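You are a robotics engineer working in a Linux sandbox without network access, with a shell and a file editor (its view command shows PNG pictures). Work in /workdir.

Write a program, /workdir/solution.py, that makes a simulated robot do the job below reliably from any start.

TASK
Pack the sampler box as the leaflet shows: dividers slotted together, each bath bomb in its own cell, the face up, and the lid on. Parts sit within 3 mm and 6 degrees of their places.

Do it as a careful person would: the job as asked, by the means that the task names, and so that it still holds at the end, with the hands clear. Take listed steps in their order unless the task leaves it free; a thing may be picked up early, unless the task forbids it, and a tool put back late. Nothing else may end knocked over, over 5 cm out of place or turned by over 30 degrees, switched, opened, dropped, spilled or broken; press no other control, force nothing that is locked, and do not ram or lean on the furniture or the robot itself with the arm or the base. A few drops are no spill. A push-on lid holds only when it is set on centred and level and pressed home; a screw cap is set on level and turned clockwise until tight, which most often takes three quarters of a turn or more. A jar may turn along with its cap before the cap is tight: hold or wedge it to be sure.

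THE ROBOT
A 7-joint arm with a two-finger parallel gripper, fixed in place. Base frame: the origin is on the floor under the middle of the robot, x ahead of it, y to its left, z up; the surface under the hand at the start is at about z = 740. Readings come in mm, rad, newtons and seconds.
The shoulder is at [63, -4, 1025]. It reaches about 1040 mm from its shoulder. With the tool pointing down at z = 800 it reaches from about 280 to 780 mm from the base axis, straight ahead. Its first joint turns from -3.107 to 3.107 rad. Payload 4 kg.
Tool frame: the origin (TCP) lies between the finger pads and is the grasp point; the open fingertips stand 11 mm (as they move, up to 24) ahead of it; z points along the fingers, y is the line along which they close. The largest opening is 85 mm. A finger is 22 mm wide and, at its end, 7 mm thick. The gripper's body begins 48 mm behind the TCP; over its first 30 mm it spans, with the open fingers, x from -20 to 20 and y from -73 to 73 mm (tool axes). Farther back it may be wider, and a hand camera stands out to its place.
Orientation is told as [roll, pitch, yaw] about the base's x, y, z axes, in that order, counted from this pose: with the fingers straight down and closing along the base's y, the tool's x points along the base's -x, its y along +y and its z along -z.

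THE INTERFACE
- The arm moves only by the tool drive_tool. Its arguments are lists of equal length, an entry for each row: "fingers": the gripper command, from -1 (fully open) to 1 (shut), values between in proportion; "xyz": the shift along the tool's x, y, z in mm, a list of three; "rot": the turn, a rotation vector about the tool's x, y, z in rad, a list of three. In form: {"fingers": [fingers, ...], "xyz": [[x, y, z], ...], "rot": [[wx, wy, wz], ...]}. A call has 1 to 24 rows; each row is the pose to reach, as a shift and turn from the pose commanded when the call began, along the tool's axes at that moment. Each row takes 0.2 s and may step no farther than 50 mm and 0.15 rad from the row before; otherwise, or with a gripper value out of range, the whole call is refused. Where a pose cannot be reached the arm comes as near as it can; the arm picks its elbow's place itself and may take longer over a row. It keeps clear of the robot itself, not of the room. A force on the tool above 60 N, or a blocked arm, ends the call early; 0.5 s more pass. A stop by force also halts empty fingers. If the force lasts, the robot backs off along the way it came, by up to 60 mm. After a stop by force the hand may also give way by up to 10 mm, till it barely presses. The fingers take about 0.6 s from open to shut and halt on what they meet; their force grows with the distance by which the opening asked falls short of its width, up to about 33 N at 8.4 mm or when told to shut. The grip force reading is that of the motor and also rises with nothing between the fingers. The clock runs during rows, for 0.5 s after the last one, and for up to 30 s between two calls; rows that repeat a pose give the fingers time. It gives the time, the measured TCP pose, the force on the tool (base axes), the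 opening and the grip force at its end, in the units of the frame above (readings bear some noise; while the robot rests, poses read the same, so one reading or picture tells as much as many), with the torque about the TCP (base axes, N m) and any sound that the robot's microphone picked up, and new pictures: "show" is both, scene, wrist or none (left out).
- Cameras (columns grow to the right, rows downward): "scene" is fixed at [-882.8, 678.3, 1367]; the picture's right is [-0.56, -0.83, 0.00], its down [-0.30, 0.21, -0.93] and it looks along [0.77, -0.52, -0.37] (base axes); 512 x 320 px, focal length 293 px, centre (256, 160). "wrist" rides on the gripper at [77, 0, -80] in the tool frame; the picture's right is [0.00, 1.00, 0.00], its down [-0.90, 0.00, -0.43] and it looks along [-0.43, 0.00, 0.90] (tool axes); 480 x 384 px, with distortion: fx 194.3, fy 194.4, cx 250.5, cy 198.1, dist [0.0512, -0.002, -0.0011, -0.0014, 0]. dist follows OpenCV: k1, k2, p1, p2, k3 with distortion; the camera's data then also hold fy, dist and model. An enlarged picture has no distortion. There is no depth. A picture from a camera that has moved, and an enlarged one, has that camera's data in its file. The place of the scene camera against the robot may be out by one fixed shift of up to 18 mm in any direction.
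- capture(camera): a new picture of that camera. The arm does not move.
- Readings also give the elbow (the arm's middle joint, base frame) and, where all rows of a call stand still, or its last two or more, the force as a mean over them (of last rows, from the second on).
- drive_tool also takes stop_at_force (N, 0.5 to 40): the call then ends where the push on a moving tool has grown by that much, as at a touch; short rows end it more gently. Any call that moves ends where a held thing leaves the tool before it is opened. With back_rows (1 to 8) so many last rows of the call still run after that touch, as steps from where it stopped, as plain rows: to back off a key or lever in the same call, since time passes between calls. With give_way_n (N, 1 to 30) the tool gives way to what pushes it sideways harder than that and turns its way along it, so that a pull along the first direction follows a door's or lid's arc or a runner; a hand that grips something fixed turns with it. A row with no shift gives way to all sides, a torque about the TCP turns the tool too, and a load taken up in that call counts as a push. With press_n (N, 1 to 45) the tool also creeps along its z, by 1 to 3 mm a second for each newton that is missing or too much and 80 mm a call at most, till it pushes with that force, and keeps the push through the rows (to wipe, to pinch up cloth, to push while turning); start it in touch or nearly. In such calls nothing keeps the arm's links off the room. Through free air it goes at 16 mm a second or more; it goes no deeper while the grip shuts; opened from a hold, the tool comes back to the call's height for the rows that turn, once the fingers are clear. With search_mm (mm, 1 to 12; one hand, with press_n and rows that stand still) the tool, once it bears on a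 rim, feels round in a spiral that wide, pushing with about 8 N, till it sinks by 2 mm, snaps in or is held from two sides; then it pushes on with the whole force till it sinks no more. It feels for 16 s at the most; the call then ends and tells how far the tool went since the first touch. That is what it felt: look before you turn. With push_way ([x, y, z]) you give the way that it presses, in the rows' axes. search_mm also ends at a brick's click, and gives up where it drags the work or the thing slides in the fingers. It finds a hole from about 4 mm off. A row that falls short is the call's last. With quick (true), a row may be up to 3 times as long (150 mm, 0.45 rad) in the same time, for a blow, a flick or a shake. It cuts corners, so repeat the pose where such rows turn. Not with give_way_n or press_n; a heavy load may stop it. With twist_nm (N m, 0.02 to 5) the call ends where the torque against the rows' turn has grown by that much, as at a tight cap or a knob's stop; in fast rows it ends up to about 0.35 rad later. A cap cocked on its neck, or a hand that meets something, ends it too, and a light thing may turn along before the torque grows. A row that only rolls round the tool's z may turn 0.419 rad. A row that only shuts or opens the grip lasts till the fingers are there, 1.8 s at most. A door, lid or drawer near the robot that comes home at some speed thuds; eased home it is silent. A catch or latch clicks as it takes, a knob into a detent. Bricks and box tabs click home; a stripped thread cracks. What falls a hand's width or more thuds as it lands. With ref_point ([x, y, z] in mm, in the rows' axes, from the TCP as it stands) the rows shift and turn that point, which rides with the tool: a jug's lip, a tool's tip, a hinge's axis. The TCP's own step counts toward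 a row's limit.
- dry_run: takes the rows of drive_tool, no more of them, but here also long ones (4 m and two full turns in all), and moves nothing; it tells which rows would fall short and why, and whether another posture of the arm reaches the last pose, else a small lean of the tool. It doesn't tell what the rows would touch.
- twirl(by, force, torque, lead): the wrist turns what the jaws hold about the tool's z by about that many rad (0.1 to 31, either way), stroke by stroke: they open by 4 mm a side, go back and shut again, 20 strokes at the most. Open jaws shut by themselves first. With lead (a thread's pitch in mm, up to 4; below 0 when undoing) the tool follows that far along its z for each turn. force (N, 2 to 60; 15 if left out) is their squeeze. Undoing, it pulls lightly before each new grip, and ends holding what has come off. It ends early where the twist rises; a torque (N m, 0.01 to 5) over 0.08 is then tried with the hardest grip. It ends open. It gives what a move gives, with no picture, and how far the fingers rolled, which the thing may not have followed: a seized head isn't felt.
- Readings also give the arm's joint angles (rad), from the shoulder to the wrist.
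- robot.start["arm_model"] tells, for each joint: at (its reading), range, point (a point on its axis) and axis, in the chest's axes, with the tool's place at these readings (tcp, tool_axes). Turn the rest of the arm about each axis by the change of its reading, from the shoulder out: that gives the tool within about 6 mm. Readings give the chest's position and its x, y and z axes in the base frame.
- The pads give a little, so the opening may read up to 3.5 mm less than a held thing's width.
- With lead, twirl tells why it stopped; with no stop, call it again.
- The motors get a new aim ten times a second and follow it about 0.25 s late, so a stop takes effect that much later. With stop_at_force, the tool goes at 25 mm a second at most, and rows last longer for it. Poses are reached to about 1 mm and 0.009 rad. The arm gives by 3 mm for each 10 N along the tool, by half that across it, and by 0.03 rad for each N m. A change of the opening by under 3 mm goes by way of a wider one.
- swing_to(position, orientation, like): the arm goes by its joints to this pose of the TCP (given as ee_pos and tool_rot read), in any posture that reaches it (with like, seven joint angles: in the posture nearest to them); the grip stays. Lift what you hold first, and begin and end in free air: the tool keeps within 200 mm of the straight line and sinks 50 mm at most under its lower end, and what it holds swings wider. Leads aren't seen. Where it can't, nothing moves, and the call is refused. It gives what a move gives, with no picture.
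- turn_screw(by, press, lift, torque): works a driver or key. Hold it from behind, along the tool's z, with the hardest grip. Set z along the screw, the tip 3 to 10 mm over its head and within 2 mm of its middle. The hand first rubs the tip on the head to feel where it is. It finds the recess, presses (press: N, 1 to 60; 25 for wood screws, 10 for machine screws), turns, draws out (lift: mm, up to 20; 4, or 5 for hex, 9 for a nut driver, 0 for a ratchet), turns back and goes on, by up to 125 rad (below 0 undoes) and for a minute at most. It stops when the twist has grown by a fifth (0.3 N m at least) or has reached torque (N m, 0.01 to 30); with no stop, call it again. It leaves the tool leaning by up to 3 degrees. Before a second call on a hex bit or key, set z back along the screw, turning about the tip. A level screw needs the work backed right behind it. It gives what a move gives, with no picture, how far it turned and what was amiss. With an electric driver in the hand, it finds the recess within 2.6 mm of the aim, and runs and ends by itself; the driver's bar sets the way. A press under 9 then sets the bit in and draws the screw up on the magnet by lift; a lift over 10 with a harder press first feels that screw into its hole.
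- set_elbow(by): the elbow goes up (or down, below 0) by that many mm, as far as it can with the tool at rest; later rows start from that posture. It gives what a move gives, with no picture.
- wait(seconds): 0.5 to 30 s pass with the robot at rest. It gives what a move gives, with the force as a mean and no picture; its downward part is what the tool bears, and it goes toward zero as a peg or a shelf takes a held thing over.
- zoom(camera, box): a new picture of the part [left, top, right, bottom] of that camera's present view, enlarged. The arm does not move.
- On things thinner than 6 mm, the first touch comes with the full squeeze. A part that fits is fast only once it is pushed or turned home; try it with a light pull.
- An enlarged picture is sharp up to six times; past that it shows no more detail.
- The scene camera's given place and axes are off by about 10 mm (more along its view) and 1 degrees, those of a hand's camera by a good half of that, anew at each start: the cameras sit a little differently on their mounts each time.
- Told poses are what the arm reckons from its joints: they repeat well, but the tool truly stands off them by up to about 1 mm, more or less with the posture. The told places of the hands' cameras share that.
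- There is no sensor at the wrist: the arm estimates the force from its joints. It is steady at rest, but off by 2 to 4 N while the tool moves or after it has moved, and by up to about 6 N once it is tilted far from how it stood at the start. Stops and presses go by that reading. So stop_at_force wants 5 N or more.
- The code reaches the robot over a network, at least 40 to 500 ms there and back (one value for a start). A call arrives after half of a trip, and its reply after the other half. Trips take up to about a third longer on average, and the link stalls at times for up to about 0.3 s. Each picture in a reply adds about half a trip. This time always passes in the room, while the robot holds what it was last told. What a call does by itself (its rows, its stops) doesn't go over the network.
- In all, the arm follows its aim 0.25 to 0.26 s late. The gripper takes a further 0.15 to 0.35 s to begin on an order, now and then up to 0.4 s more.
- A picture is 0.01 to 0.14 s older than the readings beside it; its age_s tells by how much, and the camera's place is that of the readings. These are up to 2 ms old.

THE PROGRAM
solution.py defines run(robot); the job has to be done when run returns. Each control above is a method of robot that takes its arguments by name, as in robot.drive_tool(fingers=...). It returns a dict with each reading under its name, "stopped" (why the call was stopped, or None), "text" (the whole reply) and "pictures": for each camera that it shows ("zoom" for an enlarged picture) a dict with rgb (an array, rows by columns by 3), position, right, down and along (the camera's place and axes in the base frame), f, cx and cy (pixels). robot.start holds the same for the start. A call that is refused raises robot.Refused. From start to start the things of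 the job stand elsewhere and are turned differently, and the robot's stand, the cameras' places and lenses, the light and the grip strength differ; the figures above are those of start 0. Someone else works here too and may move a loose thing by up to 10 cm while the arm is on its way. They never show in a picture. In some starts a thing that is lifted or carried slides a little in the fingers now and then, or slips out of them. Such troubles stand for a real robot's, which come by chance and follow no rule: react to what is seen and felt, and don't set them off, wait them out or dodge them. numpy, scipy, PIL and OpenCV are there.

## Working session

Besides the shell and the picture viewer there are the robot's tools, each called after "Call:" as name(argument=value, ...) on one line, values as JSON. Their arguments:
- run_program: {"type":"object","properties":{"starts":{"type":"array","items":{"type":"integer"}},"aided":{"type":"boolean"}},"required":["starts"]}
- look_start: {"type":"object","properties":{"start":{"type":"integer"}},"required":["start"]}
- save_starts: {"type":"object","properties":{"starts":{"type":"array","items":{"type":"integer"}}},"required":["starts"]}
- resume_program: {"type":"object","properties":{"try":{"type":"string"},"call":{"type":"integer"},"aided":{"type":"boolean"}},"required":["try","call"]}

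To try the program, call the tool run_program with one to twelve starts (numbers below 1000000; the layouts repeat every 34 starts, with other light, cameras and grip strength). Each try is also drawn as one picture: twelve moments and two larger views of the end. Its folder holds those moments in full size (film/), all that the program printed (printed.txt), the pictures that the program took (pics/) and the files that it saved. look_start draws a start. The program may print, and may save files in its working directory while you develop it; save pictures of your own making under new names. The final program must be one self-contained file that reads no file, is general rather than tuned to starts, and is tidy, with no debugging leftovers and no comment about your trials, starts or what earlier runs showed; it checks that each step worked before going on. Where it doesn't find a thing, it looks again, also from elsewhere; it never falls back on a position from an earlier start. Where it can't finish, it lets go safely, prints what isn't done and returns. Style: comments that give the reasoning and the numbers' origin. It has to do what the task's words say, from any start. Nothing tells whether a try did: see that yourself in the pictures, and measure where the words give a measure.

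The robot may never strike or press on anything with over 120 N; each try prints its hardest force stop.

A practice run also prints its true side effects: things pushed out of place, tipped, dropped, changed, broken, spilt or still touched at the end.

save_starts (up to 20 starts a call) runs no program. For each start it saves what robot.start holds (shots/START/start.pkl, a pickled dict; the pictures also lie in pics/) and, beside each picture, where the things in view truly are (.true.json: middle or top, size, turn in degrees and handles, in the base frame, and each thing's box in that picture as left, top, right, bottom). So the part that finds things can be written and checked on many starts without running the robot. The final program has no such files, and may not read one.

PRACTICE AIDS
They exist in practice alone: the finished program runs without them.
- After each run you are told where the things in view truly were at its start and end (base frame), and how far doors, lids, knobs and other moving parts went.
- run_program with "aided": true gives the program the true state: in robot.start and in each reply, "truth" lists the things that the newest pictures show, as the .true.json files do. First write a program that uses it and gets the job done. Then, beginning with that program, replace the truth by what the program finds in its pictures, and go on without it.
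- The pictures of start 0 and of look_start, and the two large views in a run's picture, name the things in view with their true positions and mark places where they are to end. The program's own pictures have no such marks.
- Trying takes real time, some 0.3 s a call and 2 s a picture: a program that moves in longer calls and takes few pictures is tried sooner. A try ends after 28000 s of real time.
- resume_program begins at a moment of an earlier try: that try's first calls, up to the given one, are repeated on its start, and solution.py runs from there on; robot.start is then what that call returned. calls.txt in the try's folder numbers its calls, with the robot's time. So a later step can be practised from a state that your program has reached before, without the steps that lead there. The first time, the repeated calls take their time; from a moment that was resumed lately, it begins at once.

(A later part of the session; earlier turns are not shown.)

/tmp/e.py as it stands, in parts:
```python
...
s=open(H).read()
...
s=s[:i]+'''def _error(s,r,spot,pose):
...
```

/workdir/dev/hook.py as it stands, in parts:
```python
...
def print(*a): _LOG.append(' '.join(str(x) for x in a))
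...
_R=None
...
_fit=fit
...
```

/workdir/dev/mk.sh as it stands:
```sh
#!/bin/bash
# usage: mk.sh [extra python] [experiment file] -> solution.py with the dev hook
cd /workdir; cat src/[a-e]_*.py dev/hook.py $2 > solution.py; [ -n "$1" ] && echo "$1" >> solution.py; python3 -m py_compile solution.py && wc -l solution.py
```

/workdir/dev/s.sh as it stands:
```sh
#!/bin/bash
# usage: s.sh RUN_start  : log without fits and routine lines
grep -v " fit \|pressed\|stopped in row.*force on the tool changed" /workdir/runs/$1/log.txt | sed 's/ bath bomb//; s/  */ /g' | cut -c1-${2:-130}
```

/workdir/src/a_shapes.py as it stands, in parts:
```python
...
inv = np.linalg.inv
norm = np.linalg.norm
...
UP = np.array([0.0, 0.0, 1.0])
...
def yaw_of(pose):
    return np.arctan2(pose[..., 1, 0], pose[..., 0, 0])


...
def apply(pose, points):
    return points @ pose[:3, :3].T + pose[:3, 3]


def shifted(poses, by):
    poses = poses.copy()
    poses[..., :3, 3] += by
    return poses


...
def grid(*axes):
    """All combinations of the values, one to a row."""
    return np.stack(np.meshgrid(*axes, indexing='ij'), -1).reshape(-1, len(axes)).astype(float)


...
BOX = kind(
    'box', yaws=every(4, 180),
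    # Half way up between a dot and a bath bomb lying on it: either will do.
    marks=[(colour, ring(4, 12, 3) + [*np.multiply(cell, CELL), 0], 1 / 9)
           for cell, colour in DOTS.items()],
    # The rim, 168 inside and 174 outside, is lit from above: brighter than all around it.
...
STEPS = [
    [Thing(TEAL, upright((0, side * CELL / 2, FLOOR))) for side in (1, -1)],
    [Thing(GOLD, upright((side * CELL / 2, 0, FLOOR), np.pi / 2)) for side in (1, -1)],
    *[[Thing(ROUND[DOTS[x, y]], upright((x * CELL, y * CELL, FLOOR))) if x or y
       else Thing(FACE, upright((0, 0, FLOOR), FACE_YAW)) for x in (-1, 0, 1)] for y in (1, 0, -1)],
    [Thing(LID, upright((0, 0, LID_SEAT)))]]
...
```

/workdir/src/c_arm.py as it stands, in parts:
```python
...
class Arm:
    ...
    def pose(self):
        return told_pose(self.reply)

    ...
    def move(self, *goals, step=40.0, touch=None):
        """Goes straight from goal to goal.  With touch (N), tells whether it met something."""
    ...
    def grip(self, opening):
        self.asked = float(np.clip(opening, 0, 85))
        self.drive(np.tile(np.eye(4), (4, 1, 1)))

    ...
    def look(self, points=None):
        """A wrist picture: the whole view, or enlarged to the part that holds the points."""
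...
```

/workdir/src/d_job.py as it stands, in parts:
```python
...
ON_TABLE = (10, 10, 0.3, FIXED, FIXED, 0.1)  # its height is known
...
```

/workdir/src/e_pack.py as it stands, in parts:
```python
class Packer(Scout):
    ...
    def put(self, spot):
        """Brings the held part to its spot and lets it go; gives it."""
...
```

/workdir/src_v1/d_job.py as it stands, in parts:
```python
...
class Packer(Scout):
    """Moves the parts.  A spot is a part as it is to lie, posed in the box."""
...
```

Call:
run_program(starts=[0,1,24,4], aided=true)

```text
start 0: the program ran to its end; ended at 677 s after 357 calls; force stops 0; side effects: none; picture: runs/029_start0/film.png
truly, at the start (base frame, mm): sampler box middle [495.0, 247.0, 763.0], turned -1.0 degrees; card divider middle [584.0, -64.0, 758.0], turned -46.0 degrees; card divider middle [608.0, -41.0, 758.0], turned -46.0 degrees; card divider middle [632.0, -18.0, 758.0], turned -46.0 degrees; card divider middle [655.0, 5.0, 758.0], turned -46.0 degrees; mini bath bomb middle [107.0, 500.0, 758.0], turned -79.0 degrees; mini bath bomb middle [237.0, 346.0, 762.0], turned -17.0 degrees; mini bath bomb middle [359.0, 479.0, 762.0], turned 35.0 degrees; mini bath bomb middle [368.0, 124.0, 758.0], turned 49.0 degrees; mini face bath bomb middle [378.0, 657.0, 751.0], turned -132.0 degrees; mini bath bomb middle [122.0, 312.0, 758.0], turned -73.0 degrees; mini bath bomb middle [322.0, 175.0, 758.0], turned -37.0 degrees; mini bath bomb middle [279.0, 287.0, 762.0], turned -164.0 degrees; mini bath bomb middle [148.0, 409.0, 762.0], turned 75.0 degrees; sampler lid middle [744.0, 90.0, 765.0], turned -46.0 degrees; bath bomb pan middle [296.0, 416.0, 745.0], turned -45.0 degrees
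truly, at the end (base frame, mm): sampler box middle [492.0, 258.0, 763.0], turned -4.0 degrees; sampler lid middle [492.0, 259.0, 789.0], turned -5.0 degrees; bath bomb pan middle [296.0, 416.0, 745.0], turned -45.0 degrees; divider pan middle [689.0, 37.0, 747.0], turned -46.0 degrees; sampler leaflet middle [688.0, 464.0, 873.0], turned -43.0 degrees
nudges 8 detours 0 rolls 0 final 0.23 0.07 0.55 0.31 0.61 0.77 0.25 0.40 0.53 0.00
face bath bomb: it lies off its place
The box is packed.
calls 357 pictures 98 clock 676.7 cpu 46

start 1: the program ran to its end; ended at 922 s after 506 calls; force stops 0; side effects: none; picture: runs/029_start1/film.png
truly, at the start (base frame, mm): sampler box middle [548.0, 206.0, 763.0], turned 112.0 degrees; card divider middle [663.0, -66.0, 758.0], turned -45.0 degrees; card divider middle [686.0, -42.0, 758.0], turned -45.0 degrees; card divider middle [709.0, -19.0, 758.0], turned -45.0 degrees; card divider middle [733.0, 4.0, 758.0], turned -45.0 degrees; mini bath bomb middle [472.0, 438.0, 762.0], turned 122.0 degrees; mini bath bomb middle [238.0, 546.0, 758.0], turned -61.0 degrees; mini bath bomb middle [373.0, 402.0, 762.0], turned 54.0 degrees; mini bath bomb middle [368.0, 171.0, 758.0], turned -129.0 degrees; mini face bath bomb middle [438.0, 515.0, 755.0], turned -17.0 degrees; mini bath bomb middle [407.0, 327.0, 762.0], turned 104.0 degrees; mini bath bomb middle [140.0, 483.0, 758.0], turned 144.0 degrees; mini bath bomb middle [673.0, 309.0, 758.0], turned -153.0 degrees; mini bath bomb middle [432.0, 639.0, 758.0], turned 137.0 degrees; sampler lid middle [820.0, 91.0, 765.0], turned -45.0 degrees
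truly, at the end (base frame, mm): sampler box middle [551.0, 214.0, 763.0], turned 114.0 degrees; sampler lid middle [552.0, 215.0, 789.0], turned -66.0 degrees; bath bomb pan middle [367.0, 416.0, 745.0], turned -45.0 degrees; sampler leaflet middle [785.0, 454.0, 873.0], turned -46.0 degrees; divider pan middle [771.0, 43.0, 747.0], turned -45.0 degrees
nudges 17 detours 0 rolls 0 final 0.47 0.38 0.44 0.58 0.69 0.26 0.75 0.12 0.16 0.00
gold divider: the hand finds no room for it
gold divider: the hand finds no room for it
green bath bomb: it lies off its place
purple bath bomb: it lies off its place
The box is packed.
calls 506 pictures 142 clock 921.8 cpu 66

start 24: the program ran to its end; ended at 779 s after 370 calls; force stops 0; side effects: none; picture: runs/029_start24/film.png
truly, at the start (base frame, mm): sampler box middle [600.0, 216.0, 763.0], turned -59.0 degrees; card divider middle [674.0, -84.0, 758.0], turned -46.0 degrees; mini bath bomb middle [479.0, 120.0, 758.0], turned -163.0 degrees; mini bath bomb middle [225.0, 547.0, 758.0], turned 87.0 degrees; mini bath bomb middle [434.0, 365.0, 762.0], turned -7.0 degrees; mini bath bomb middle [523.0, 38.0, 758.0], turned -69.0 degrees; mini face bath bomb middle [366.0, 555.0, 755.0], turned 33.0 degrees; mini bath bomb middle [383.0, 410.0, 762.0], turned -160.0 degrees; mini bath bomb middle [202.0, 402.0, 762.0], turned -158.0 degrees; mini bath bomb middle [131.0, 481.0, 758.0], turned 29.0 degrees; mini bath bomb middle [459.0, 579.0, 758.0], turned -147.0 degrees; sampler lid middle [835.0, 69.0, 765.0], turned -46.0 degrees; bath bomb pan middle [367.0, 417.0, 745.0], turned -45.0 degrees; red air hose middle [276.0, 701.0, 751.0]; blue air hose middle [297.0, 729.0, 755.0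]
truly, at the end (base frame, mm): sampler box middle [598.0, 211.0, 763.0], turned -61.0 degrees; sampler lid middle [598.0, 211.0, 789.0], turned -61.0 degrees; bath bomb pan middle [367.0, 417.0, 745.0], turned -45.0 degrees; sampler leaflet middle [799.0, 421.0, 873.0], turned -48.0 degrees; divider pan middle [779.0, 16.0, 747.0], turned -46.0 degrees
nudges 7 detours 1 rolls 1 final 0.18 0.76 0.22 0.33 0.34 0.40 0.57 0.13 0.36 0.00
The box is packed.
calls 370 pictures 103 clock 778.7 cpu 49

start 4: the program ran to its end; ended at 865 s after 420 calls; force stops 0; side effects: none; picture: runs/029_start4/film.png
truly, at the start (base frame, mm): sampler box middle [665.0, 374.0, 763.0], turned -121.0 degrees; card divider middle [698.0, 29.0, 758.0], turned -42.0 degrees; card divider middle [720.0, 53.0, 758.0], turned -42.0 degrees; card divider middle [742.0, 78.0, 758.0], turned -42.0 degrees; card divider middle [764.0, 102.0, 758.0], turned -42.0 degrees; mini bath bomb middle [578.0, 163.0, 758.0], turned 129.0 degrees; mini bath bomb middle [376.0, 310.0, 758.0], turned -86.0 degrees; mini bath bomb middle [518.0, 724.0, 758.0], turned -154.0 degrees; mini bath bomb middle [184.0, 548.0, 758.0], turned 26.0 degrees; mini face bath bomb middle [487.0, 571.0, 755.0], turned -161.0 degrees; mini bath bomb middle [431.0, 531.0, 762.0], turned 120.0 degrees; mini bath bomb middle [411.0, 405.0, 762.0], turned 107.0 degrees; mini bath bomb middle [460.0, 324.0, 758.0], turned -141.0 degrees; mini bath bomb middle [500.0, 256.0, 758.0], turned -44.0 degrees; sampler lid middle [847.0, 194.0, 765.0], turned -42.0 degrees; bath bomb pan middle [402.0, 523.0, 745.0], turned -45.0 degrees
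truly, at the end (base frame, mm): sampler box middle [665.0, 393.0, 763.0], turned -124.0 degrees; card divider middle [642.0, 410.0, 758.0], turned 56.0 degrees; card divider middle [689.0, 378.0, 758.0], turned 56.0 degrees; card divider middle [681.0, 417.0, 758.0], turned -34.0 degrees; card divider middle [650.0, 370.0, 758.0], turned -34.0 degrees; mini bath bomb middle [578.0, 163.0, 758.0], turned 129.0 degrees; mini bath bomb middle [376.0, 310.0, 758.0], turned -86.0 degrees; mini bath bomb middle [518.0, 724.0, 758.0], turned -154.0 degrees; mini bath bomb middle [184.0, 548.0, 758.0], turned 26.0 degrees; mini face bath bomb middle [487.0, 571.0, 755.0], turned -161.0 degrees; mini bath bomb middle [431.0, 531.0, 762.0], turned 121.0 degrees; mini bath bomb middle [650.0, 478.0, 762.0], turned 68.0 degrees; mini bath bomb middle [618.0, 424.0, 762.0], turned 141.0 degrees; mini bath bomb middle [586.0, 379.0, 762.0], turned -58.0 degrees; sampler lid middle [847.0, 195.0, 765.0], turned -42.0 degrees; sampler leaflet middle [843.0, 540.0, 873.0], turned -47.0 degrees
nudges 16 detours 0 rolls 0 final 1.84 1.05 0.79 1.52 2.84 3.04 3.03 3.00 3.15 2.98 2.97 3.04 3.25 3.36 3.34 2.95 3.05
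green bath bomb: it slipped out of the fingers
green bath bomb: the hand finds no room for it
green bath bomb: it slipped out of the fingers
green bath bomb: it slipped out of the fingers
Not done: green bath bomb, purple bath bomb, face bath bomb, purple bath bomb, green bath bomb, blue bath bomb, pink bath bomb, lid
calls 420 pictures 127 clock 864.7 cpu 69
```

```bash
cd /workdir; for s in 0 4; do echo == $s; dev/s.sh 029_start$s 140 | grep -v "divider\|^bearings"; done
```

```text
== 0
 [43] let go (1 29 42 h-0 p-0 r-0) part (0.7 28.1 3.5|179.9 t0.2) gap 2.8
 [61] let go (-0 -28 42 h-0 p0 r0) part (-0.1 -28.3 3.9|179.9 t0.2) gap 2.8
 [80] let go (29 1 42 h90 p0 r0) part (28.4 0.7 3.5|-90.0 t0.1) gap 2.8
 [99] let go (-27 -1 44 h90 p-0 r1) part (-28.7 -0.4 5.6|-90.2 t0.3) gap 2.8
 [115] picked pink (108 499 798 h88 p0 r5) gap 35.1 q3 -0.11
 [119] let go (-55 55 51 h45 p-0 r5) part (-57.4 55.8 8.3|-44.8 t0.2) gap 35.1
 off pink [-1 1] [-3.5 1.8 0. ] yaw 0.0 E1.31 err [ 1.3 -1.3 0.4] yaw -121.0 tilt 0
 [131] nudged (-56 56 84 h60 p-0 r0)
 box moved [-2.1 1.2] 0.3
 off pink [-1 1] [ 0.4 -0.5 0.1] yaw 0.0 E0.20 err [-2. 0.8 0.4] yaw -121.0 tilt 0
[134] t=277 PACKED pink
 [142] picked green (356 476 803 h58 p5 r-0) gap 35.1 q3 0.07
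 [146] let go (56 55 51 h45 p5 r-0) part (57.0 56.8 7.4|-14.6 t0.1) gap 35.1
 box moved [0.1 1.7] -1.6
 off green [1 1] [0. 0.3 0.1] yaw 0.0 E0.09 err [-1.2 -0.8 0.4] yaw 20.0 tilt 0
[152] t=307 PACKED green
 [160] picked blue (235 345 803 h72 p0 r0) gap 34.9 q3 -0.06
 [164] let go (1 57 51 h90 p0 r0) part (0.1 56.7 7.0|15.2 t0.3) gap 34.4
 off blue [0 1] [-1.3 0.7 0.1] yaw 0.0 E0.49 err [ 0.1 -0.7 0.4] yaw -1.0 tilt 0
[170] t=339 PACKED blue
 [178] picked purple (366 124 798 h12 p-0 r0) gap 34.9 q3 0.12
 [182] let go (-57 -1 51 h-0 p-0 r0) part (-56.6 0.2 7.4|-15.1 t0.2) gap 34.9
 box moved [0.6 4.4] -0.6
 off purple [-1 0] [ 0.5 -3.7 0. ] yaw 0.0 E1.24 err [-1.5 3.1 0.4] yaw 34.0 tilt 0
 [194] nudged (-57 0 83 h15 p-0 r-0)
 off purple [-1 0] [-0.8 -1.3 0. ] yaw 0.0 E0.51 err [-1.6 0.5 0.4] yaw 35.0 tilt 0
[197] t=388 PACKED purple
 [205] picked purple (120 312 798 h86 p-0 r0) gap 34.9 q3 -0.21
 [209] let go (58 0 50 h0 p0 r0) part (57.2 0.4 6.9|-90.0 t0.1) gap 34.9
 off purple [1 0] [0.2 1.2 0.1] yaw 0.0 E0.41 err [-2.2 -1.7 0.4] yaw -161.0 tilt 0
[215] t=420 PACKED purple
 [222] picked face (374 655 783 h46 p6 r-0) gap 42.0 q3 0.03
 [227] let go (2 -2 57 h119 p6 r-0) part (0.6 0.1 28.7|59.2 t0.1) gap 42.0
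 off face [0 0] [ 0.7 2.1 -0.1] yaw 1.6 E0.74 err [-0.8 -1.2 -0.1] yaw -61.0 tilt 0
 [237] nudged (-0 -0 67 h44 p-0 r-0)
 off face [0 0] [ 0.5 2.1 -0.1] yaw 0.5 E0.71 err [-0.8 -1.1 -0.1] yaw -61.0 tilt 0
 [245] nudged (-0 -0 67 h44 p-0 r0)
 off face [0 0] [ 0.7 2.7 -0.1] yaw 0.6 E0.94 err [-0.5 -2.1 -0.1] yaw -61.0 tilt 0
 [253] nudged (0 -1 67 h44 p0 r-0)
 off face [0 0] [ 0.6 2.2 -0.1] yaw 0.6 E0.77 err [-0.6 -1.2 -0.1] yaw -60.0 tilt 0
 [261] nudged (-1 -1 67 h44 p-0 r0)
 off face [0 0] [ 0.6 2.2 -0.1] yaw 0.5 E0.75 err [-0.8 -1.1 -0.1] yaw -61.0 tilt 0
face: it lies off its place
 off face [0 0] [ 1.1 2.1 -0.1] yaw 2.6 E0.79 err [-0.7 -1.2 -0.1] yaw -61.0 tilt 0
 [274] nudged (-0 -2 67 h44 p-0 r0)
 off face [0 0] [-0.6 2.4 -0.1] yaw 0.5 E0.83 err [-0.7 -1.2 -0.1] yaw -61.0 tilt 0
 [282] nudged (0 -1 66 h44 p0 r-0)
 off face [0 0] [-0. 2. -0.1] yaw 0.6 E0.67 err [-0.6 -1.3 -0.1] yaw -61.0 tilt 0
[284] t=551 PACKED face
 [292] picked pink (144 409 802 h71 p-0 r-5) gap 34.9 q3 -0.02
 [296] let go (55 -55 51 h45 p-0 r-5) part (55.4 -56.5 8.0|-30.0 t0.2) gap 34.9
 off pink [ 1 -1] [-0.9 -0.7 0.1] yaw 0.0 E0.39 err [-1.8 -0.3 0.4] yaw 45.0 tilt 0
[302] t=583 PACKED pink
 [311] picked blue (277 287 802 h56 p0 r-0) gap 35.1 q3 0.02
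 [315] let go (1 -58 50 h90 p0 r-0) part (0.3 -56.6 7.1|30.3 t0.2) gap 35.1
 off blue [ 0 -1] [-0.9 -0.1 0.1] yaw 0.0 E0.30 err [-1.1 0.2 0.4] yaw -135.0 tilt 0
[321] t=615 PACKED blue
 [329] picked green (322 175 798 h27 p-5 r-0) gap 36.0 q3 0.07
 [333] let go (-55 -55 50 h45 p-5 r0) part (-57.3 -56.0 6.6|15.3 t0.2) gap 36.0
 box moved [-1.8 -1.3] -0.8
 off green [-1 -1] [-1.6 -0.6 0. ] yaw 0.0 E0.57 err [-2.2 -0.4 0.4] yaw -23.0 tilt 0
[339] t=646 PACKED green
 off pink [-1 1] [-0.3 -0.6 0.1] yaw 0.0 E0.23 err [-1.3 1.8 0.4] yaw -123.0 tilt 0
 off green [1 1] [-0.2 0. 0.1] yaw -0.0 E0.07 err [-1.4 0. 0.4] yaw 18.0 tilt 0
 off blue [0 1] [-1.6 0.4 0.1] yaw -0.0 E0.55 err [ 0.2 -0.6 0.4] yaw -2.0 tilt 0
 off purple [-1 0] [ 0.1 -0.9 0. ] yaw 0.0 E0.31 err [-1.7 0.3 0.4] yaw 34.0 tilt 0
 off purple [1 0] [0.8 1.6 0. ] yaw -0.0 E0.61 err [-1.7 -1.5 0.4] yaw -162.0 tilt 0
 off face [0 0] [ 0.2 2.3 -0.1] yaw 0.4 E0.77 err [-0.2 -1.1 -0.1] yaw -62.0 tilt 0
 off pink [ 1 -1] [-0.5 -0.6 0. ] yaw -0.0 E0.25 err [-1.1 0.1 0.4] yaw 45.0 tilt 0
 off blue [ 0 -1] [-1.2 0.3 0.1] yaw -0.0 E0.40 err [-1.6 0.4 0.4] yaw -136.0 tilt 0
 off green [-1 -1] [-1.4 -0.8 0. ] yaw -0.0 E0.53 err [-2.1 -0.2 0.4] yaw -23.0 tilt 0
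 [341] contents True
 [348] picked lid (742 90 816 h-2 p-0 r0) gap 40.5 q3 0.21
 [353] let go (1 -0 74 h45 p-0 r0) part (0.4 0.5 27.7|89.8 t0.1) gap 40.5
 off lid [0 0] [ 0.8 0.8 -1.5] yaw -0.3 E0.00 err [-2.2 -1.1 0.9] yaw -5.0 tilt 0
[357] t=677 PACKED lid
The box is packed.
calls 357 pictures 98 clock 676.7 cpu 46
== 4
 [42] let go (-1 29 41 h-0 p0 r-0) part (0.6 28.3 3.5|-179.6 t0.1) gap 2.7
 [60] let go (-3 -29 42 h-0 p5 r1) part (0.6 -28.6 3.6|-179.7 t0.1) gap 2.7
 [78] let go (28 8 44 h-90 p15 r-0) part (28.5 -0.1 4.1|90.0 t0.1) gap 2.7
 [96] let go (-28 2 42 h-90 p5 r-0) part (-27.5 0.1 3.8|89.9 t0.1) gap 2.7
 [111] picked pink (501 259 798 h29 p-5 r0) gap 35.1 q3 -0.07
 [115] let go (-54 55 57 h-45 p-5 r-0) part (-56.4 57.6 13.2|-15.2 t0.1) gap 35.1
 box moved [-0.5 2.3] -0.4
 off pink [-1 1] [1.6 1. 0.1] yaw 0.0 E0.62 err [-1.2 -1.2 -0.1] yaw -61.0 tilt 0
 [127] nudged (-56 56 85 h-60 p-0 r-0)
 off pink [-1 1] [2.8 1. 0.1] yaw 0.0 E0.98 err [-1.1 -1.4 -0.1] yaw -62.0 tilt 0
 [136] nudged (-57 57 83 h-75 p0 r-0)
 off pink [-1 1] [2.3 0.6 0.1] yaw 0.0 E0.80 err [-1.1 -1.1 -0.1] yaw -59.0 tilt 0
 [145] nudged (-57 57 84 h-75 p0 r0)
 off pink [-1 1] [2.7 0.8 0.1] yaw 0.0 E0.93 err [-0.9 -1.2 -0.1] yaw -59.0 tilt 0
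 [154] nudged (-57 57 84 h-75 p-0 r-0)
 off pink [-1 1] [2.2 0.8 0.1] yaw 0.0 E0.79 err [-1.1 -1.4 -0.1] yaw -58.0 tilt 0
pink: it lies off its place
 off pink [-1 1] [2.3 0.7 0.1] yaw 0.0 E0.80 err [-1.1 -1.4 -0.1] yaw -58.0 tilt 0
 [176] nudged (-57 57 84 h-75 p0 r0)
 off pink [-1 1] [1.2 0.7 0.1] yaw 0.0 E0.47 err [-0.1 -0.4 -0.1] yaw -55.0 tilt 0
[179] t=374 PACKED pink
 [188] picked blue (461 325 798 h44 p-0 r0) gap 35.1 q3 -0.13
 [192] let go (-1 54 50 h-90 p-0 r0) part (-0.3 56.3 7.7|-75.0 t0.2) gap 35.1
 off blue [0 1] [-0.6 0.4 0.1] yaw 0.0 E0.23 err [ 0.5 0.8 -0.1] yaw 144.0 tilt 0
[198] t=408 PACKED blue
 [206] picked green (410 403 801 h43 p5 r5) gap 32.7 q3 -0.21
 [210] let go (55 56 59 h-45 p6 r5) part (57.4 57.0 11.7|-29.9 t0.5) gap 32.7
 off green [1 1] [3.9 4. 0.1] yaw 0.0 E1.84 err [ 1.2 -3.9 -0.1] yaw 71.0 tilt 0
 [222] nudged (51 56 84 h-45 p5 r5)
 off green [1 1] [2.6 1.7 0.1] yaw 0.0 E1.05 err [-0.7 -1.9 -0.1] yaw 70.0 tilt 0
 [231] nudged (51 58 84 h-60 p5 r5)
 off green [1 1] [1.6 1.8 0.1] yaw 0.0 E0.79 err [ 0.6 -1.1 -0.1] yaw 70.0 tilt 0
 [241] nudged (54 58 85 h-45 p5 r5)
 off green [1 1] [3.5 2.8 0.1] yaw 0.0 E1.52 err [ 0.6 -3.1 -0.1] yaw 69.0 tilt 0
 [247] stopped in row 4: the held thing left the tool; the commande [641.7, 459.0, 804.5] [-0.7, -0.5, 1.3] 14.4
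green: it slipped out of the fingers
 off green [1 1] [7. 4.8 0.1] yaw 0.0 E2.84 err [-0.4 -6.8 -0.1] yaw 68.0 tilt 0
 [260] stopped in row 7: the held thing left the tool; the commande [641.4, 454.8, 799.6] [0.1, 0.3, -0.6] 17.7
green: it slipped out of the fingers
green: the hand finds no room for it
 box moved [1.2 0.5] -0.3
 off green [1 1] [7.7 4.8 0.1] yaw 0.0 E3.04 err [-0.8 -7.6 -0.1] yaw 69.0 tilt 0
 [294] nudged (48 56 84 h-60 p5 r10)
 box moved [2. 1.] -0.3
 off green [1 1] [7.6 5. 0.1] yaw 0.0 E3.03 err [-0.1 -7.2 -0.1] yaw 69.0 tilt 0
 [303] nudged (48 55 84 h-60 p5 r10)
 box moved [1.1 0.8] -0.2
 off green [1 1] [7.6 4.8 0.1] yaw 0.0 E3.00 err [-0.9 -7.8 -0.1] yaw 69.0 tilt 0
 [312] nudged (48 55 84 h-60 p5 r10)
 off green [1 1] [7.6 5.6 0.1] yaw 0.0 E3.15 err [ 0.4 -7.8 -0.1] yaw 69.0 tilt 0
 [321] nudged (48 55 84 h-60 p5 r10)
 box moved [2. 0.4] -0.2
 off green [1 1] [7.3 5.2 0. ] yaw 0.0 E2.98 err [ 0.4 -7.9 -0.1] yaw 69.0 tilt 0
green: it lies off its place
 off green [1 1] [7.2 5.2 0.1] yaw 0.0 E2.97 err [ 0.3 -7.7 -0.1] yaw 69.0 tilt 0
 [339] nudged (48 55 84 h-60 p5 r10)
 off green [1 1] [7.6 5. 0.1] yaw 0.0 E3.04 err [-0.3 -7.7 -0.1] yaw 69.0 tilt 0
 [348] nudged (47 55 85 h-60 p5 r10)
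 box moved [1.6 0.8] -0.2
 off green [1 1] [7.9 5.8 0.1] yaw 0.0 E3.25 err [ 0.2 -7.9 -0.1] yaw 70.0 tilt 0
 [357] nudged (48 55 84 h-60 p5 r10)
 box moved [2. 1.1] -0.2
 off green [1 1] [7.8 6.4 0. ] yaw 0.0 E3.36 err [ 0.7 -8.6 -0.1] yaw 70.0 tilt 0
 [364] stopped in row 8: the held thing left the tool; the commande [645.4, 468.0, 800.1] [-0.3, -0.2, 0.5] 13.5
green: it slipped out of the fingers
green: the hand finds no room for it
 box moved [1.2 0.5] -0.3
 off green [1 1] [7.7 6.4 0.1] yaw 0.0 E3.34 err [ 1.4 -8.6 -0.1] yaw 69.0 tilt 0
 [396] stopped in row 8: the held thing left the tool; the commande [646.3, 468.2, 800.1] [-0.1, 1.1, -0.6] 14.1
green: it slipped out of the fingers
 off green [1 1] [7.1 5.3 0.1] yaw 0.0 E2.95 err [ 1. -7.6 -0.1] yaw 69.0 tilt 0
 [412] nudged (48 55 84 h-60 p5 r10)
 off green [1 1] [7.2 5.6 0.1] yaw 0.0 E3.05 err [ 0.1 -7.7 -0.1] yaw 70.0 tilt 0
 [419] stopped in row 8: the held thing left the tool; the commande [647.0, 468.9, 800.0] [-0.9, -0.4, -0.3] 14.1
green: it slipped out of the fingers
Not done: green, purple bath bomb, face bath bomb, purple bath bomb, green bath bomb, blue bath bomb, pink bath bomb, lid
calls 420 pictures 127 clock 864.7 cpu 69
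```

```bash
cd /workdir && cat dev/ls.py; python3 dev/ls.py 029_start0 178 197;  python3 dev/ls.py 029_start0 232 238; python3 dev/ls.py 029_start4 122 137; python3 dev/ls.py 029_start4 226 248
```

```text
import sys,pickle,glob,numpy as np
d=sorted(glob.glob(f'/workdir/runs/{sys.argv[1]}*'))[0]; L=pickle.load(open(d+'/log.pkl','rb'))
for n in range(int(sys.argv[2]),min(int(sys.argv[3])+1,len(L))):
    name,kw,r=L[n]
    extra={k:v for k,v in kw.items() if k not in('fingers','xyz','rot')}
    print(n,name,len(kw.get('xyz',[])),'ask %.0f'%((1-kw['fingers'][-1])*42.5) if 'fingers' in kw else '',np.round(kw['xyz'][-1],1).tolist() if 'xyz' in kw else '',extra or '','|',r.get('clock'),r.get('ee_pos'),r.get('tool_rot'),'F',r.get('force'),'T',r.get('torque'),'gap',r.get('finger_gap'),r.get('grip_force'),(r.get('stopped') or '')[:40])
178 drive_tool 3 ask 27 [-0.0, -0.0, -15.0]  | 354.0 [365.7, 124.5, 798.5] [0.0, -0.002, -2.936] F [-0.2, 1.1, -0.9] T [-0.16, 0.02, -0.08] gap 34.9 22.7 
179 drive_tool 10 ask 27 [92.8, -115.8, -52.7]  | 356.8 [432.2, 257.4, 850.9] [0.003, 0.002, 3.091] F [0.8, -0.3, -0.3] T [0.09, 0.19, 0.01] gap 34.9 22.3 
180 capture 0   {'camera': 'wrist'} | None None None F None T None gap None None 
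181 drive_tool 3 ask 27 [2.7, 0.9, 15.9]  | 358.3 [435.1, 256.5, 834.5] [0.0, -0.005, 3.084] F [-0.2, 0.4, 0.1] T [-0.15, -0.01, 0.15] gap 34.9 22.5 
182 drive_tool 18 ask 27 [-1.5, 0.2, 43.5] {'stop_at_force': 8} | 362.5 [433.6, 256.6, 791.4] [0.0, -0.005, 3.084] F [0.4, -0.5, 0.2] T [0.02, 0.06, 0.2] gap 34.9 22.5 
183 drive_tool 4 ask 39 [0.0, 0.0, 0.0]  | 364.6 [434.0, 256.6, 793.7] [0.005, 0.0, 3.082] F [-0.9, -0.4, 3.6] T [-0.01, -0.01, -0.03] gap 39.6 1.2 
184 drive_tool 4 ask 36 [0.0, 0.0, 0.0]  | 366.7 [434.0, 254.8, 794.0] [0.004, 0.002, 3.082] F [-0.4, -2.1, 7.0] T [-0.2, 0.07, -0.01] gap 36.4 1.6 
185 drive_tool 6 ask 36 [0.1, 0.1, -35.0]  | 368.6 [433.8, 256.7, 826.2] [-0.002, 0.0, 3.084] F [0.8, 0.3, 1.0] T [0.0, 0.21, -0.06] gap 36.0 0.0 
186 drive_tool 5 ask 36 [-12.9, 3.4, -57.0]  | 370.4 [420.6, 253.8, 883.3] [0.001, 0.169, -3.138] F [-0.1, 1.0, 0.0] T [-0.14, 0.07, -0.09] gap 36.0 0.1 
187 zoom 0   {'camera': 'wrist', 'box': [97, 0, 420, 259]} | None None None F None T None gap None None 
188 zoom 0   {'camera': 'wrist', 'box': [201, 158, 297, 235]} | None None None F None T None gap None None 
189 drive_tool 6 ask 19 [4.3, -4.6, 59.1]  | 373.8 [434.8, 258.5, 825.8] [0.002, 0.007, -2.955] F [0.1, 0.3, 0.4] T [-0.03, 0.08, 0.12] gap 18.8 0.0 
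190 drive_tool 18 ask 19 [-0.2, 0.0, 31.0] {'stop_at_force': 6} | 378.0 [435.2, 258.4, 799.7] [0.0, -0.004, -2.946] F [1.1, 0.1, 0.8] T [-0.02, 0.29, 0.05] gap 18.8 0.0 stopped in row 18: the force on the tool
191 drive_tool 4 ask 14 [0.0, 0.0, 0.0]  | 379.8 [435.4, 258.8, 800.8] [0.0, -0.002, -2.946] F [1.0, 0.4, 3.1] T [-0.13, 0.23, 0.01] gap 13.2 1.6 
192 drive_tool 6 ask 14 [-0.1, -4.2, 1.0] {'stop_at_force': 24} | 381.7 [435.6, 262.0, 800.7] [0.002, 0.0, -2.948] F [1.4, -1.8, 6.4] T [-0.05, 0.16, -0.04] gap 13.2 1.3 
193 drive_tool 4 ask 19 [0.0, 0.0, 0.0]  | 383.9 [435.8, 261.9, 801.0] [0.004, 0.0, -2.948] F [0.5, 0.1, -0.6] T [0.02, 0.04, 0.0] gap 19.2 0.0 
194 drive_tool 6 ask 19 [-0.0, 0.1, -25.0]  | 385.8 [434.3, 262.4, 823.3] [0.004, 0.0, -2.948] F [0.9, 0.3, -0.2] T [-0.09, 0.16, -0.03] gap 19.2 0.0 
195 drive_tool 5 ask 19 [-14.4, 19.9, -59.8]  | 387.7 [424.0, 239.7, 883.0] [-0.009, 0.175, -2.876] F [-0.3, 0.5, 0.8] T [-0.08, -0.01, 0.08] gap 19.2 0.0 
196 zoom 0   {'camera': 'wrist', 'box': [73, 0, 463, 313]} | None None None F None T None gap None None 
197 zoom 0   {'camera': 'wrist', 'box': [188, 158, 284, 235]} | None None None F None T None gap None None 
232 drive_tool 15 ask 30 [57.3, -0.0, 85.8]  | 452.9 [489.6, 260.1, 808.3] [0.0, 0.002, -2.408] F [1.2, 0.4, 0.6] T [-0.06, 0.19, 0.11] gap 30.4 0.0 
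233 drive_tool 17 ask 30 [0.5, 0.5, 30.8] {'stop_at_force': 6} | 456.8 [491.1, 260.6, 783.1] [0.002, 0.005, -2.409] F [0.2, -0.4, 1.2] T [0.12, 0.14, 0.14] gap 30.4 0.5 stopped in row 17: the force on the tool
234 drive_tool 4 ask 25 [0.0, 0.0, 0.0]  | 458.9 [491.7, 261.0, 785.5] [0.002, 0.007, -2.408] F [-0.2, 0.0, 3.5] T [0.06, 0.09, -0.01] gap 24.8 0.5 
235 drive_tool 5 ask 25 [-1.8, 1.7, 1.0] {'stop_at_force': 24} | 460.5 [492.1, 260.3, 785.2] [0.0, 0.003, -2.438] F [0.6, 2.2, 4.8] T [-0.07, 0.32, 0.03] gap 25.2 1.3 
236 drive_tool 4 ask 30 [0.0, 0.0, 0.0]  | 462.8 [492.1, 260.2, 785.5] [0.0, 0.005, -2.438] F [0.4, 0.7, -0.4] T [-0.09, 0.19, 0.01] gap 29.5 0.1 
237 drive_tool 6 ask 30 [0.1, -0.0, -25.0]  | 464.7 [491.1, 258.5, 807.2] [0.002, -0.004, -2.438] F [0.6, 0.0, -0.5] T [-0.09, 0.09, -0.06] gap 29.5 0.1 
238 drive_tool 6 ask 30 [-69.2, 5.7, -75.7]  | 466.8 [442.1, 209.8, 882.5] [0.002, 0.179, -2.361] F [1.5, 1.0, 0.5] T [-0.07, 0.29, 0.06] gap 29.5 0.1 
122 drive_tool 7 ask 19 [-21.7, -5.9, 54.4]  | 260.6 [583.6, 360.6, 825.2] [0.005, -0.004, 3.117] F [-0.3, 1.0, 0.6] T [-0.12, -0.15, -0.19] gap 18.9 0.0 
123 drive_tool 17 ask 19 [0.3, -0.2, 30.9] {'stop_at_force': 6} | 264.8 [584.8, 360.7, 800.2] [-0.002, 0.0, 3.11] F [0.7, -0.2, -0.5] T [-0.04, 0.0, 0.08] gap 18.9 0.4 stopped in row 17: the force on the tool
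124 drive_tool 4 ask 14 [0.0, 0.0, 0.0]  | 266.6 [584.8, 360.7, 801.3] [-0.002, 0.002, 3.11] F [0.9, -0.7, 1.2] T [0.08, -0.03, -0.11] gap 14.1 0.1 
125 drive_tool 5 ask 14 [-0.9, 2.3, 1.0] {'stop_at_force': 24} | 268.3 [584.5, 360.2, 801.2] [-0.005, 0.003, 3.11] F [0.6, 0.9, 2.0] T [0.06, -0.2, -0.09] gap 14.4 0.7 
126 drive_tool 4 ask 19 [0.0, 0.0, 0.0]  | 270.1 [584.4, 359.1, 800.6] [0.0, 0.002, 3.11] F [0.3, 0.1, 1.6] T [0.14, -0.2, -0.14] gap 19.2 0.3 
127 drive_tool 6 ask 19 [0.0, 0.0, -25.0]  | 272.0 [584.4, 359.1, 824.5] [0.002, 0.0, 3.11] F [-0.2, -1.6, -0.5] T [0.3, -0.2, -0.11] gap 19.2 0.2 
128 drive_tool 5 ask 19 [7.3, -18.4, -58.2]  | 274.0 [591.7, 376.9, 882.7] [-0.002, 0.174, -3.14] F [1.0, -1.1, 0.2] T [0.28, 0.04, 0.05] gap 19.2 0.1 
129 zoom 0   {'camera': 'wrist', 'box': [29, 0, 480, 361]} | None None None F None T None gap None None 
130 zoom 0   {'camera': 'wrist', 'box': [221, 169, 317, 246]} | None None None F None T None gap None None 
131 drive_tool 7 ask 19 [-17.1, 15.5, 55.2]  | 277.4 [584.9, 361.8, 824.5] [0.0, 0.0, 2.852] F [0.7, 0.8, -0.6] T [-0.15, 0.04, 0.02] gap 19.2 0.0 
132 drive_tool 17 ask 19 [-0.3, 0.4, 30.2] {'stop_at_force': 6} | 281.6 [584.1, 361.2, 799.7] [0.002, 0.0, 2.852] F [-1.1, -1.0, 1.2] T [0.15, -0.14, -0.12] gap 19.2 0.9 stopped in row 17: the force on the tool
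133 drive_tool 4 ask 14 [0.0, 0.0, 0.0]  | 284.0 [585.1, 361.6, 801.6] [-0.002, 0.003, 2.852] F [-0.6, -0.7, 2.7] T [0.05, -0.02, -0.22] gap 14.4 0.6 
134 drive_tool 6 ask 14 [-0.3, 3.8, 1.0] {'stop_at_force': 24} | 285.9 [584.2, 359.7, 801.2] [-0.005, 0.005, 2.854] F [-0.8, 0.9, 2.5] T [0.07, -0.17, -0.09] gap 14.7 0.9 
135 drive_tool 4 ask 19 [0.0, 0.0, 0.0]  | 287.7 [584.0, 358.7, 800.5] [-0.001, 0.005, 2.854] F [-1.4, 0.5, 2.4] T [0.08, -0.14, -0.1] gap 18.9 0.2 
136 drive_tool 6 ask 19 [0.1, -0.0, -25.0]  | 289.7 [583.6, 358.1, 823.3] [0.002, 0.003, 2.853] F [-1.1, -0.3, -1.6] T [0.01, -0.26, -0.07] gap 18.9 0.0 
137 drive_tool 5 ask 19 [0.3, -38.5, -59.4]  | 291.7 [594.0, 395.6, 882.8] [-0.002, 0.171, 2.881] F [-1.1, -0.4, -0.4] T [0.03, -0.13, -0.03] gap 18.9 0.1 
226 drive_tool 7 ask 19 [58.1, -80.6, 68.1]  | 463.2 [641.2, 455.3, 826.0] [-0.091, 0.089, 3.112] F [-0.5, -1.2, -0.9] T [0.13, -0.16, -0.12] gap 18.9 0.0 
227 drive_tool 18 ask 19 [-4.3, 3.3, 31.6] {'stop_at_force': 6} | 467.4 [640.1, 454.5, 800.0] [-0.082, 0.084, 3.112] F [-0.7, 1.3, 1.7] T [-0.3, -0.13, 0.01] gap 18.9 0.5 stopped in row 18: the force on the tool
228 drive_tool 4 ask 14 [0.0, 0.0, 0.0]  | 469.2 [640.9, 455.4, 800.4] [-0.082, 0.084, 3.112] F [-0.5, 2.3, 1.4] T [-0.42, -0.22, -0.06] gap 14.1 0.3 
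229 drive_tool 6 ask 14 [-1.0, 4.3, 0.6] {'stop_at_force': 24} | 471.1 [639.4, 451.2, 800.3] [-0.09, 0.089, 3.114] F [-1.1, 2.3, 2.4] T [-0.09, -0.22, -0.14] gap 14.1 0.5 
230 drive_tool 4 ask 19 [0.0, 0.0, 0.0]  | 472.9 [639.5, 450.9, 799.9] [-0.091, 0.091, 3.114] F [-0.9, 1.3, 1.8] T [-0.19, -0.23, -0.15] gap 19.2 0.1 
231 drive_tool 6 ask 19 [2.3, -2.3, -24.8]  | 474.9 [639.2, 450.8, 823.9] [-0.091, 0.089, 3.114] F [0.1, -0.1, -0.2] T [-0.04, -0.14, -0.14] gap 19.2 0.1 
232 drive_tool 6 ask 19 [-39.3, 68.9, -69.0]  | 477.0 [592.6, 376.2, 882.3] [0.004, 0.176, 3.142] F [0.4, -0.2, -0.8] T [0.02, -0.1, -0.14] gap 19.2 0.0 
233 zoom 0   {'camera': 'wrist', 'box': [30, 0, 480, 360]} | None None None F None T None gap None None 
234 zoom 0   {'camera': 'wrist', 'box': [124, 115, 220, 192]} | None None None F None T None gap None None 
235 drive_tool 7 ask 19 [37.0, -77.0, 64.5]  | 480.3 [640.1, 454.2, 825.7] [-0.089, 0.091, -2.909] F [-0.1, 0.6, -1.4] T [-0.05, -0.13, -0.25] gap 19.2 0.0 
236 drive_tool 18 ask 19 [-2.9, 4.0, 31.3] {'stop_at_force': 6} | 484.8 [641.5, 452.8, 798.7] [-0.087, 0.086, -2.91] F [-1.6, 0.6, 4.3] T [-0.28, -0.16, -0.11] gap 19.2 1.0 
237 drive_tool 4 ask 14 [0.0, 0.0, 0.0]  | 486.7 [641.2, 454.1, 799.7] [-0.091, 0.094, -2.903] F [0.1, 1.5, 5.6] T [-0.15, -0.05, -0.06] gap 14.4 1.2 
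238 drive_tool 6 ask 14 [-1.0, 3.8, 0.6] {'stop_at_force': 24} | 488.7 [641.3, 452.6, 799.9] [-0.094, 0.086, -2.91] F [0.4, 3.4, 5.3] T [0.11, -0.07, -0.2] gap 14.1 2.2 
239 drive_tool 4 ask 19 [0.0, 0.0, 0.0]  | 490.9 [641.3, 452.7, 799.5] [-0.094, 0.086, -2.91] F [0.4, 1.5, -1.9] T [-0.03, -0.07, -0.09] gap 19.5 0.0 
240 drive_tool 6 ask 19 [2.1, -2.3, -24.8]  | 492.8 [640.7, 449.2, 817.9] [-0.085, 0.077, -2.907] F [0.6, 0.9, -1.2] T [-0.11, 0.08, 0.02] gap 19.5 0.0 
241 drive_tool 3 ask 19 [1.9, -3.8, -6.2]  | 494.2 [640.8, 453.3, 824.6] [-0.092, 0.082, -2.909] F [1.3, 0.1, -0.7] T [-0.13, 0.14, -0.07] gap 19.5 0.0 
242 drive_tool 6 ask 19 [-61.2, 75.1, -70.5]  | 496.4 [594.5, 358.5, 882.4] [0.002, 0.176, -2.883] F [-1.9, -0.6, -0.4] T [0.11, -0.31, -0.14] gap 19.5 0.0 
243 zoom 0   {'camera': 'wrist', 'box': [24, 0, 480, 365]} | None None None F None T None gap None None 
244 zoom 0   {'camera': 'wrist', 'box': [117, 89, 213, 166]} | None None None F None T None gap None None 
245 drive_tool 6 ask 19 [58.1, -82.0, 68.4]  | 499.6 [640.6, 455.4, 824.7] [-0.087, 0.087, -2.904] F [-1.2, -0.3, -1.6] T [0.15, -0.22, -0.12] gap 19.5 0.0 
246 drive_tool 17 ask 19 [-2.8, 2.7, 30.4] {'stop_at_force': 6} | 503.8 [641.6, 455.7, 799.4] [-0.087, 0.092, -2.913] F [-0.5, -3.7, 3.0] T [0.24, -0.21, 0.1] gap 19.5 0.4 
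247 drive_tool 4 ask 14 [0.0, 0.0, 0.0]  | 506.1 [641.7, 459.0, 804.5] [-0.094, 0.099, -2.911] F [-0.7, -0.5, 1.3] T [-0.03, -0.33, -0.21] gap 14.4 0.0 stopped in row 4: the held thing left th
248 drive_tool 4 ask 14 [0.0, 1.4, -20.8]  | 507.6 [640.3, 455.4, 823.1] [-0.087, 0.089, -2.901] F [0.4, 0.4, -2.0] T [0.0, 0.08, -0.1] gap 14.4 0.1 
```

```bash
cd /workdir && grep -h "let go\|box moved" runs/029_*/log.txt runs/021_*/log.txt | grep -B1 "box moved" | grep -v "^--" | grep -A1 "let go" | grep -v "^--" | sed 's/part.*gap/gap/' | paste - - | cut -c1-110 | head -50
cat > dev/x7.py <<'E'

def _st(p,tag):
    pic=p.arm.look(); q,sh=_fit([pic],BOX,p.box.pose,ON_TABLE,(6,4,2.5,1.5,1.5)); o=inv(p.box.pose)@q
    T={t['name'][:9]:t for t in _R.truth if norm(np.array(t['centre'])[:2]-p.arm.pose[:2,3])<12 and 'bomb' in t['name']}
    print(tag,'[%d]'%_R.n,'hand',(inv(p.box.pose)@p.arm.pose)[:3,3].round(1),'F',p.arm.reply['force'],'gap',p.arm.gap,'box',o[:2,3].round(1),'%.1f'%np.degrees(yaw_of(o)),'sh %.2f'%sh,[t['centre'] for t in T.values()])
    p.arm.look(apply(p.arm.pose,grid([-30,30],[-45,45],[25])))
def _lg2(s,pose,*o):
    s.held=None
    _st(s,'held')
    for k in o: s.arm.grip(k); _st(s,'open %.1f'%k)
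    s.arm.move(shifted(s.arm.pose,35*UP),step=8); _st(s,'up')
def EXPERIMENT(p):
    Packer.let_go=_lg2
    p.put(STEPS[3][0])
E
dev/mk.sh "RESUME=('029_start0',178)" dev/x7.py
```

```text
  [119] let go (-55 55 51 h45 p-0 r5) gap 35.1	  box moved [-2.1  1.2] 0.3
  [146] let go (56 55 51 h45 p5 r-0) gap 35.1	  box moved [0.1 1.7] -1.6
  [182] let go (-57 -1 51 h-0 p-0 r0) gap 34.9	  box moved [0.6 4.4] -0.6
  [333] let go (-55 -55 50 h45 p-5 r0) gap 36.0	  box moved [-1.8 -1.3] -0.8
  [78] let go (-0 -29 42 h-180 p-0 r-0) gap 2.7	  box moved [ 0.  -1.4] 0.4
  [159] let go (56 56 51 h-45 p0 r5) gap 33.9	  box moved [0.5 1.2] 0.3
  [241] let go (-0 56 50 h-90 p0 r0) gap 34.7	  box moved [ 4.6 -0.6] 0.1
  [260] let go (-54 57 54 h-44 p0 r-5) gap 35.5	  box moved [-2.2 -0.6] -0.2
  [427] let go (-57 -55 56 h-45 p5 r0) gap 35.5	  box moved [-0.8 -1.1] 0.2
  [473] let go (57 -55 58 h-135 p5 r-0) gap 34.7	  box moved [ 3.3 -3.4] 0.1
  [115] let go (55 55 51 h-135 p-5 r0) gap 35.7	  box moved [-0.1  3.5] -2.0
  [144] let go (-54 56 59 h-120 p0 r-5) gap 34.8	  box moved [-1.7  0.6] 0.2
  [115] let go (-54 55 57 h-45 p-5 r-0) gap 35.1	  box moved [-0.5  2.3] -0.4
  [210] let go (55 56 59 h-45 p6 r5) gap 32.7	  box moved [1.2 0.5] -0.3
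  [99] let go (-27 1 42 h90 p0 r-0) gap 2.8	  box moved [-0.   1.2] -0.4
  [161] let go (-51 59 59 h60 p0 r5) gap 37.7	  box moved [-1.2  1.1] 0.2
  [66] let go (-0 -29 42 h180 p0 r0) gap 2.7	  box moved [-0.1 -1.9] 0.4
  [213] let go (-56 -55 50 h-135 p5 r-0) gap 36.1	  box moved [-1.1 -1.7] -0.5
  [230] let go (55 -56 51 h-135 p1 r5) gap 34.7	  box moved [ 0.7 -1. ] -0.4
  [75] let go (-1 28 42 h-0 p0 r-0) gap 2.6	  box moved [-0.1 -1.3] -0.0
  [186] let go (55 55 51 h-45 p0 r5) gap 35.6	  box moved [ 2.9 -1. ] 1.1
  [267] let go (-55 -55 51 h-45 p-0 r-5) gap 34.3	  box moved [-1.3 -0.8] 0.7
  [303] let go (59 -52 59 h-15 p-0 r-10) gap 30.7	  box moved [-0.  -1.7] -0.6
  [334] let go (-277 -86 51 h-117 p2 r-1) gap 40.3	  box moved [0.1 2. ] 0.2
  [60] let go (-2 -28 43 h-0 p5 r0) gap 2.7	  box moved [0.8 1.5] -0.5
  [261] let go (-57 -55 57 h-45 p5 r-0) gap 35.2	  box moved [-3.2 -3.8] -0.1
  [278] let go (56 -54 51 h-135 p-0 r5) gap 34.8	  box moved [ 1.  -0.9] -0.4
  [117] let go (-54 54 59 h30 p-0 r5) gap 34.8	  box moved [-0.   1.8] -0.3
  [133] let go (55 55 50 h45 p5 r0) gap 35.2	  box moved [-0.5  1.2] -1.7
  [206] let go (56 0 52 h0 p5 r-0) gap 35.6	  box moved [1.  0.8] 0.3
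  [222] let go (-55 -55 50 h45 p-5 r0) gap 36.1	  box moved [-1.3 -0.2] -0.4
  [273] let go (-4 -55 57 h90 p-15 r-10) gap 35.6	  box moved [-1.9 -0.1] -0.4
  [148] let go (55 57 54 h-135 p0 r5) gap 34.7	  box moved [ 0.2 -2. ] -0.4
  [174] let go (56 49 57 h180 p0 r-15) gap 31.3	  box moved [-0.7 -1. ] -0.4
  [259] let go (59 5 56 h180 p5 r10) gap 31.9	  box moved [0.3 1.7] 0.8
  [291] let go (55 -54 51 h-135 p-0 r5) gap 34.7	  box moved [1.6 0.2] -0.4
  [307] let go (-55 -55 51 h-135 p5 r0) gap 35.3	  box moved [-0.8 -1.1] -0.2
1730 solution.py
```

Call:
resume_program(try="029_start0", call=178, aided=true)

```text
start 0: the program ran to its end; ended at 370 s after 15 calls; force stops 0; side effects: none; picture: runs/030_start0/film.png
truly, at the start (base frame, mm): sampler box middle [495.0, 247.0, 763.0], turned -1.0 degrees; card divider middle [584.0, -64.0, 758.0], turned -46.0 degrees; card divider middle [608.0, -41.0, 758.0], turned -46.0 degrees; card divider middle [632.0, -18.0, 758.0], turned -46.0 degrees; card divider middle [655.0, 5.0, 758.0], turned -46.0 degrees; mini bath bomb middle [107.0, 500.0, 758.0], turned -79.0 degrees; mini bath bomb middle [237.0, 346.0, 762.0], turned -17.0 degrees; mini bath bomb middle [359.0, 479.0, 762.0], turned 35.0 degrees; mini bath bomb middle [368.0, 124.0, 758.0], turned 49.0 degrees; mini face bath bomb middle [378.0, 657.0, 751.0], turned -132.0 degrees; mini bath bomb middle [122.0, 312.0, 758.0], turned -73.0 degrees; mini bath bomb middle [322.0, 175.0, 758.0], turned -37.0 degrees; mini bath bomb middle [279.0, 287.0, 762.0], turned -164.0 degrees; mini bath bomb middle [148.0, 409.0, 762.0], turned 75.0 degrees; sampler lid middle [744.0, 90.0, 765.0], turned -46.0 degrees; bath bomb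 pan middle [296.0, 416.0, 745.0], turned -45.0 degrees
truly, at the end (base frame, mm): sampler box middle [492.0, 254.0, 763.0], turned -3.0 degrees; card divider middle [492.0, 282.0, 758.0], turned -3.0 degrees; card divider middle [491.0, 226.0, 758.0], turned -3.0 degrees; card divider middle [464.0, 256.0, 758.0], turned 89.0 degrees; card divider middle [521.0, 253.0, 758.0], turned 89.0 degrees; mini bath bomb middle [439.0, 313.0, 762.0], turned -122.0 degrees; mini bath bomb middle [493.0, 312.0, 762.0], turned -1.0 degrees; mini bath bomb middle [551.0, 308.0, 762.0], turned 20.0 degrees; mini bath bomb middle [436.0, 256.0, 762.0], turned 34.0 degrees; mini face bath bomb middle [378.0, 657.0, 751.0], turned -132.0 degrees; mini bath bomb middle [122.0, 312.0, 758.0], turned -73.0 degrees; mini bath bomb middle [322.0, 175.0, 758.0], turned -37.0 degrees; mini bath bomb middle [279.0, 287.0, 762.0], turned -164.0 degrees; mini bath bomb middle [148.0, 409.0, 762.0], turned 75.0 degrees; sampler lid middle [744.0, 89.0, 765.0], turned -46.0 degrees; bath bomb pan middle [296.0, 416.0, 745.0], turned -45.0 degrees
held [183] hand [-56.7  -0.7  50.4] F [0.3, 0.0, 0.1] gap 34.9 box [0. 0.] -0.1 sh 0.94 [[436.0, 257.0, 765.0]]
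open 38.9 [186] hand [-56.7  -0.6  50.5] F [0.2, 0.8, -0.8] gap 39.6 box [0.  0.3] -0.1 sh 0.95 [[436.0, 256.0, 762.0]]
open 35.7 [189] hand [-56.5  -0.6  50.8] F [-0.1, -0.1, -0.2] gap 35.6 box [0.  0.2] -0.1 sh 0.96 [[436.0, 256.0, 762.0]]
up [192] hand [-56.8  -0.7  86.3] F [-0.4, 0.1, -0.4] gap 35.6 box [-0.4  0.3] -0.0 sh 1.00 [[436.0, 256.0, 762.0]]
calls 193 pictures 9 clock 369.3 cpu 0
```

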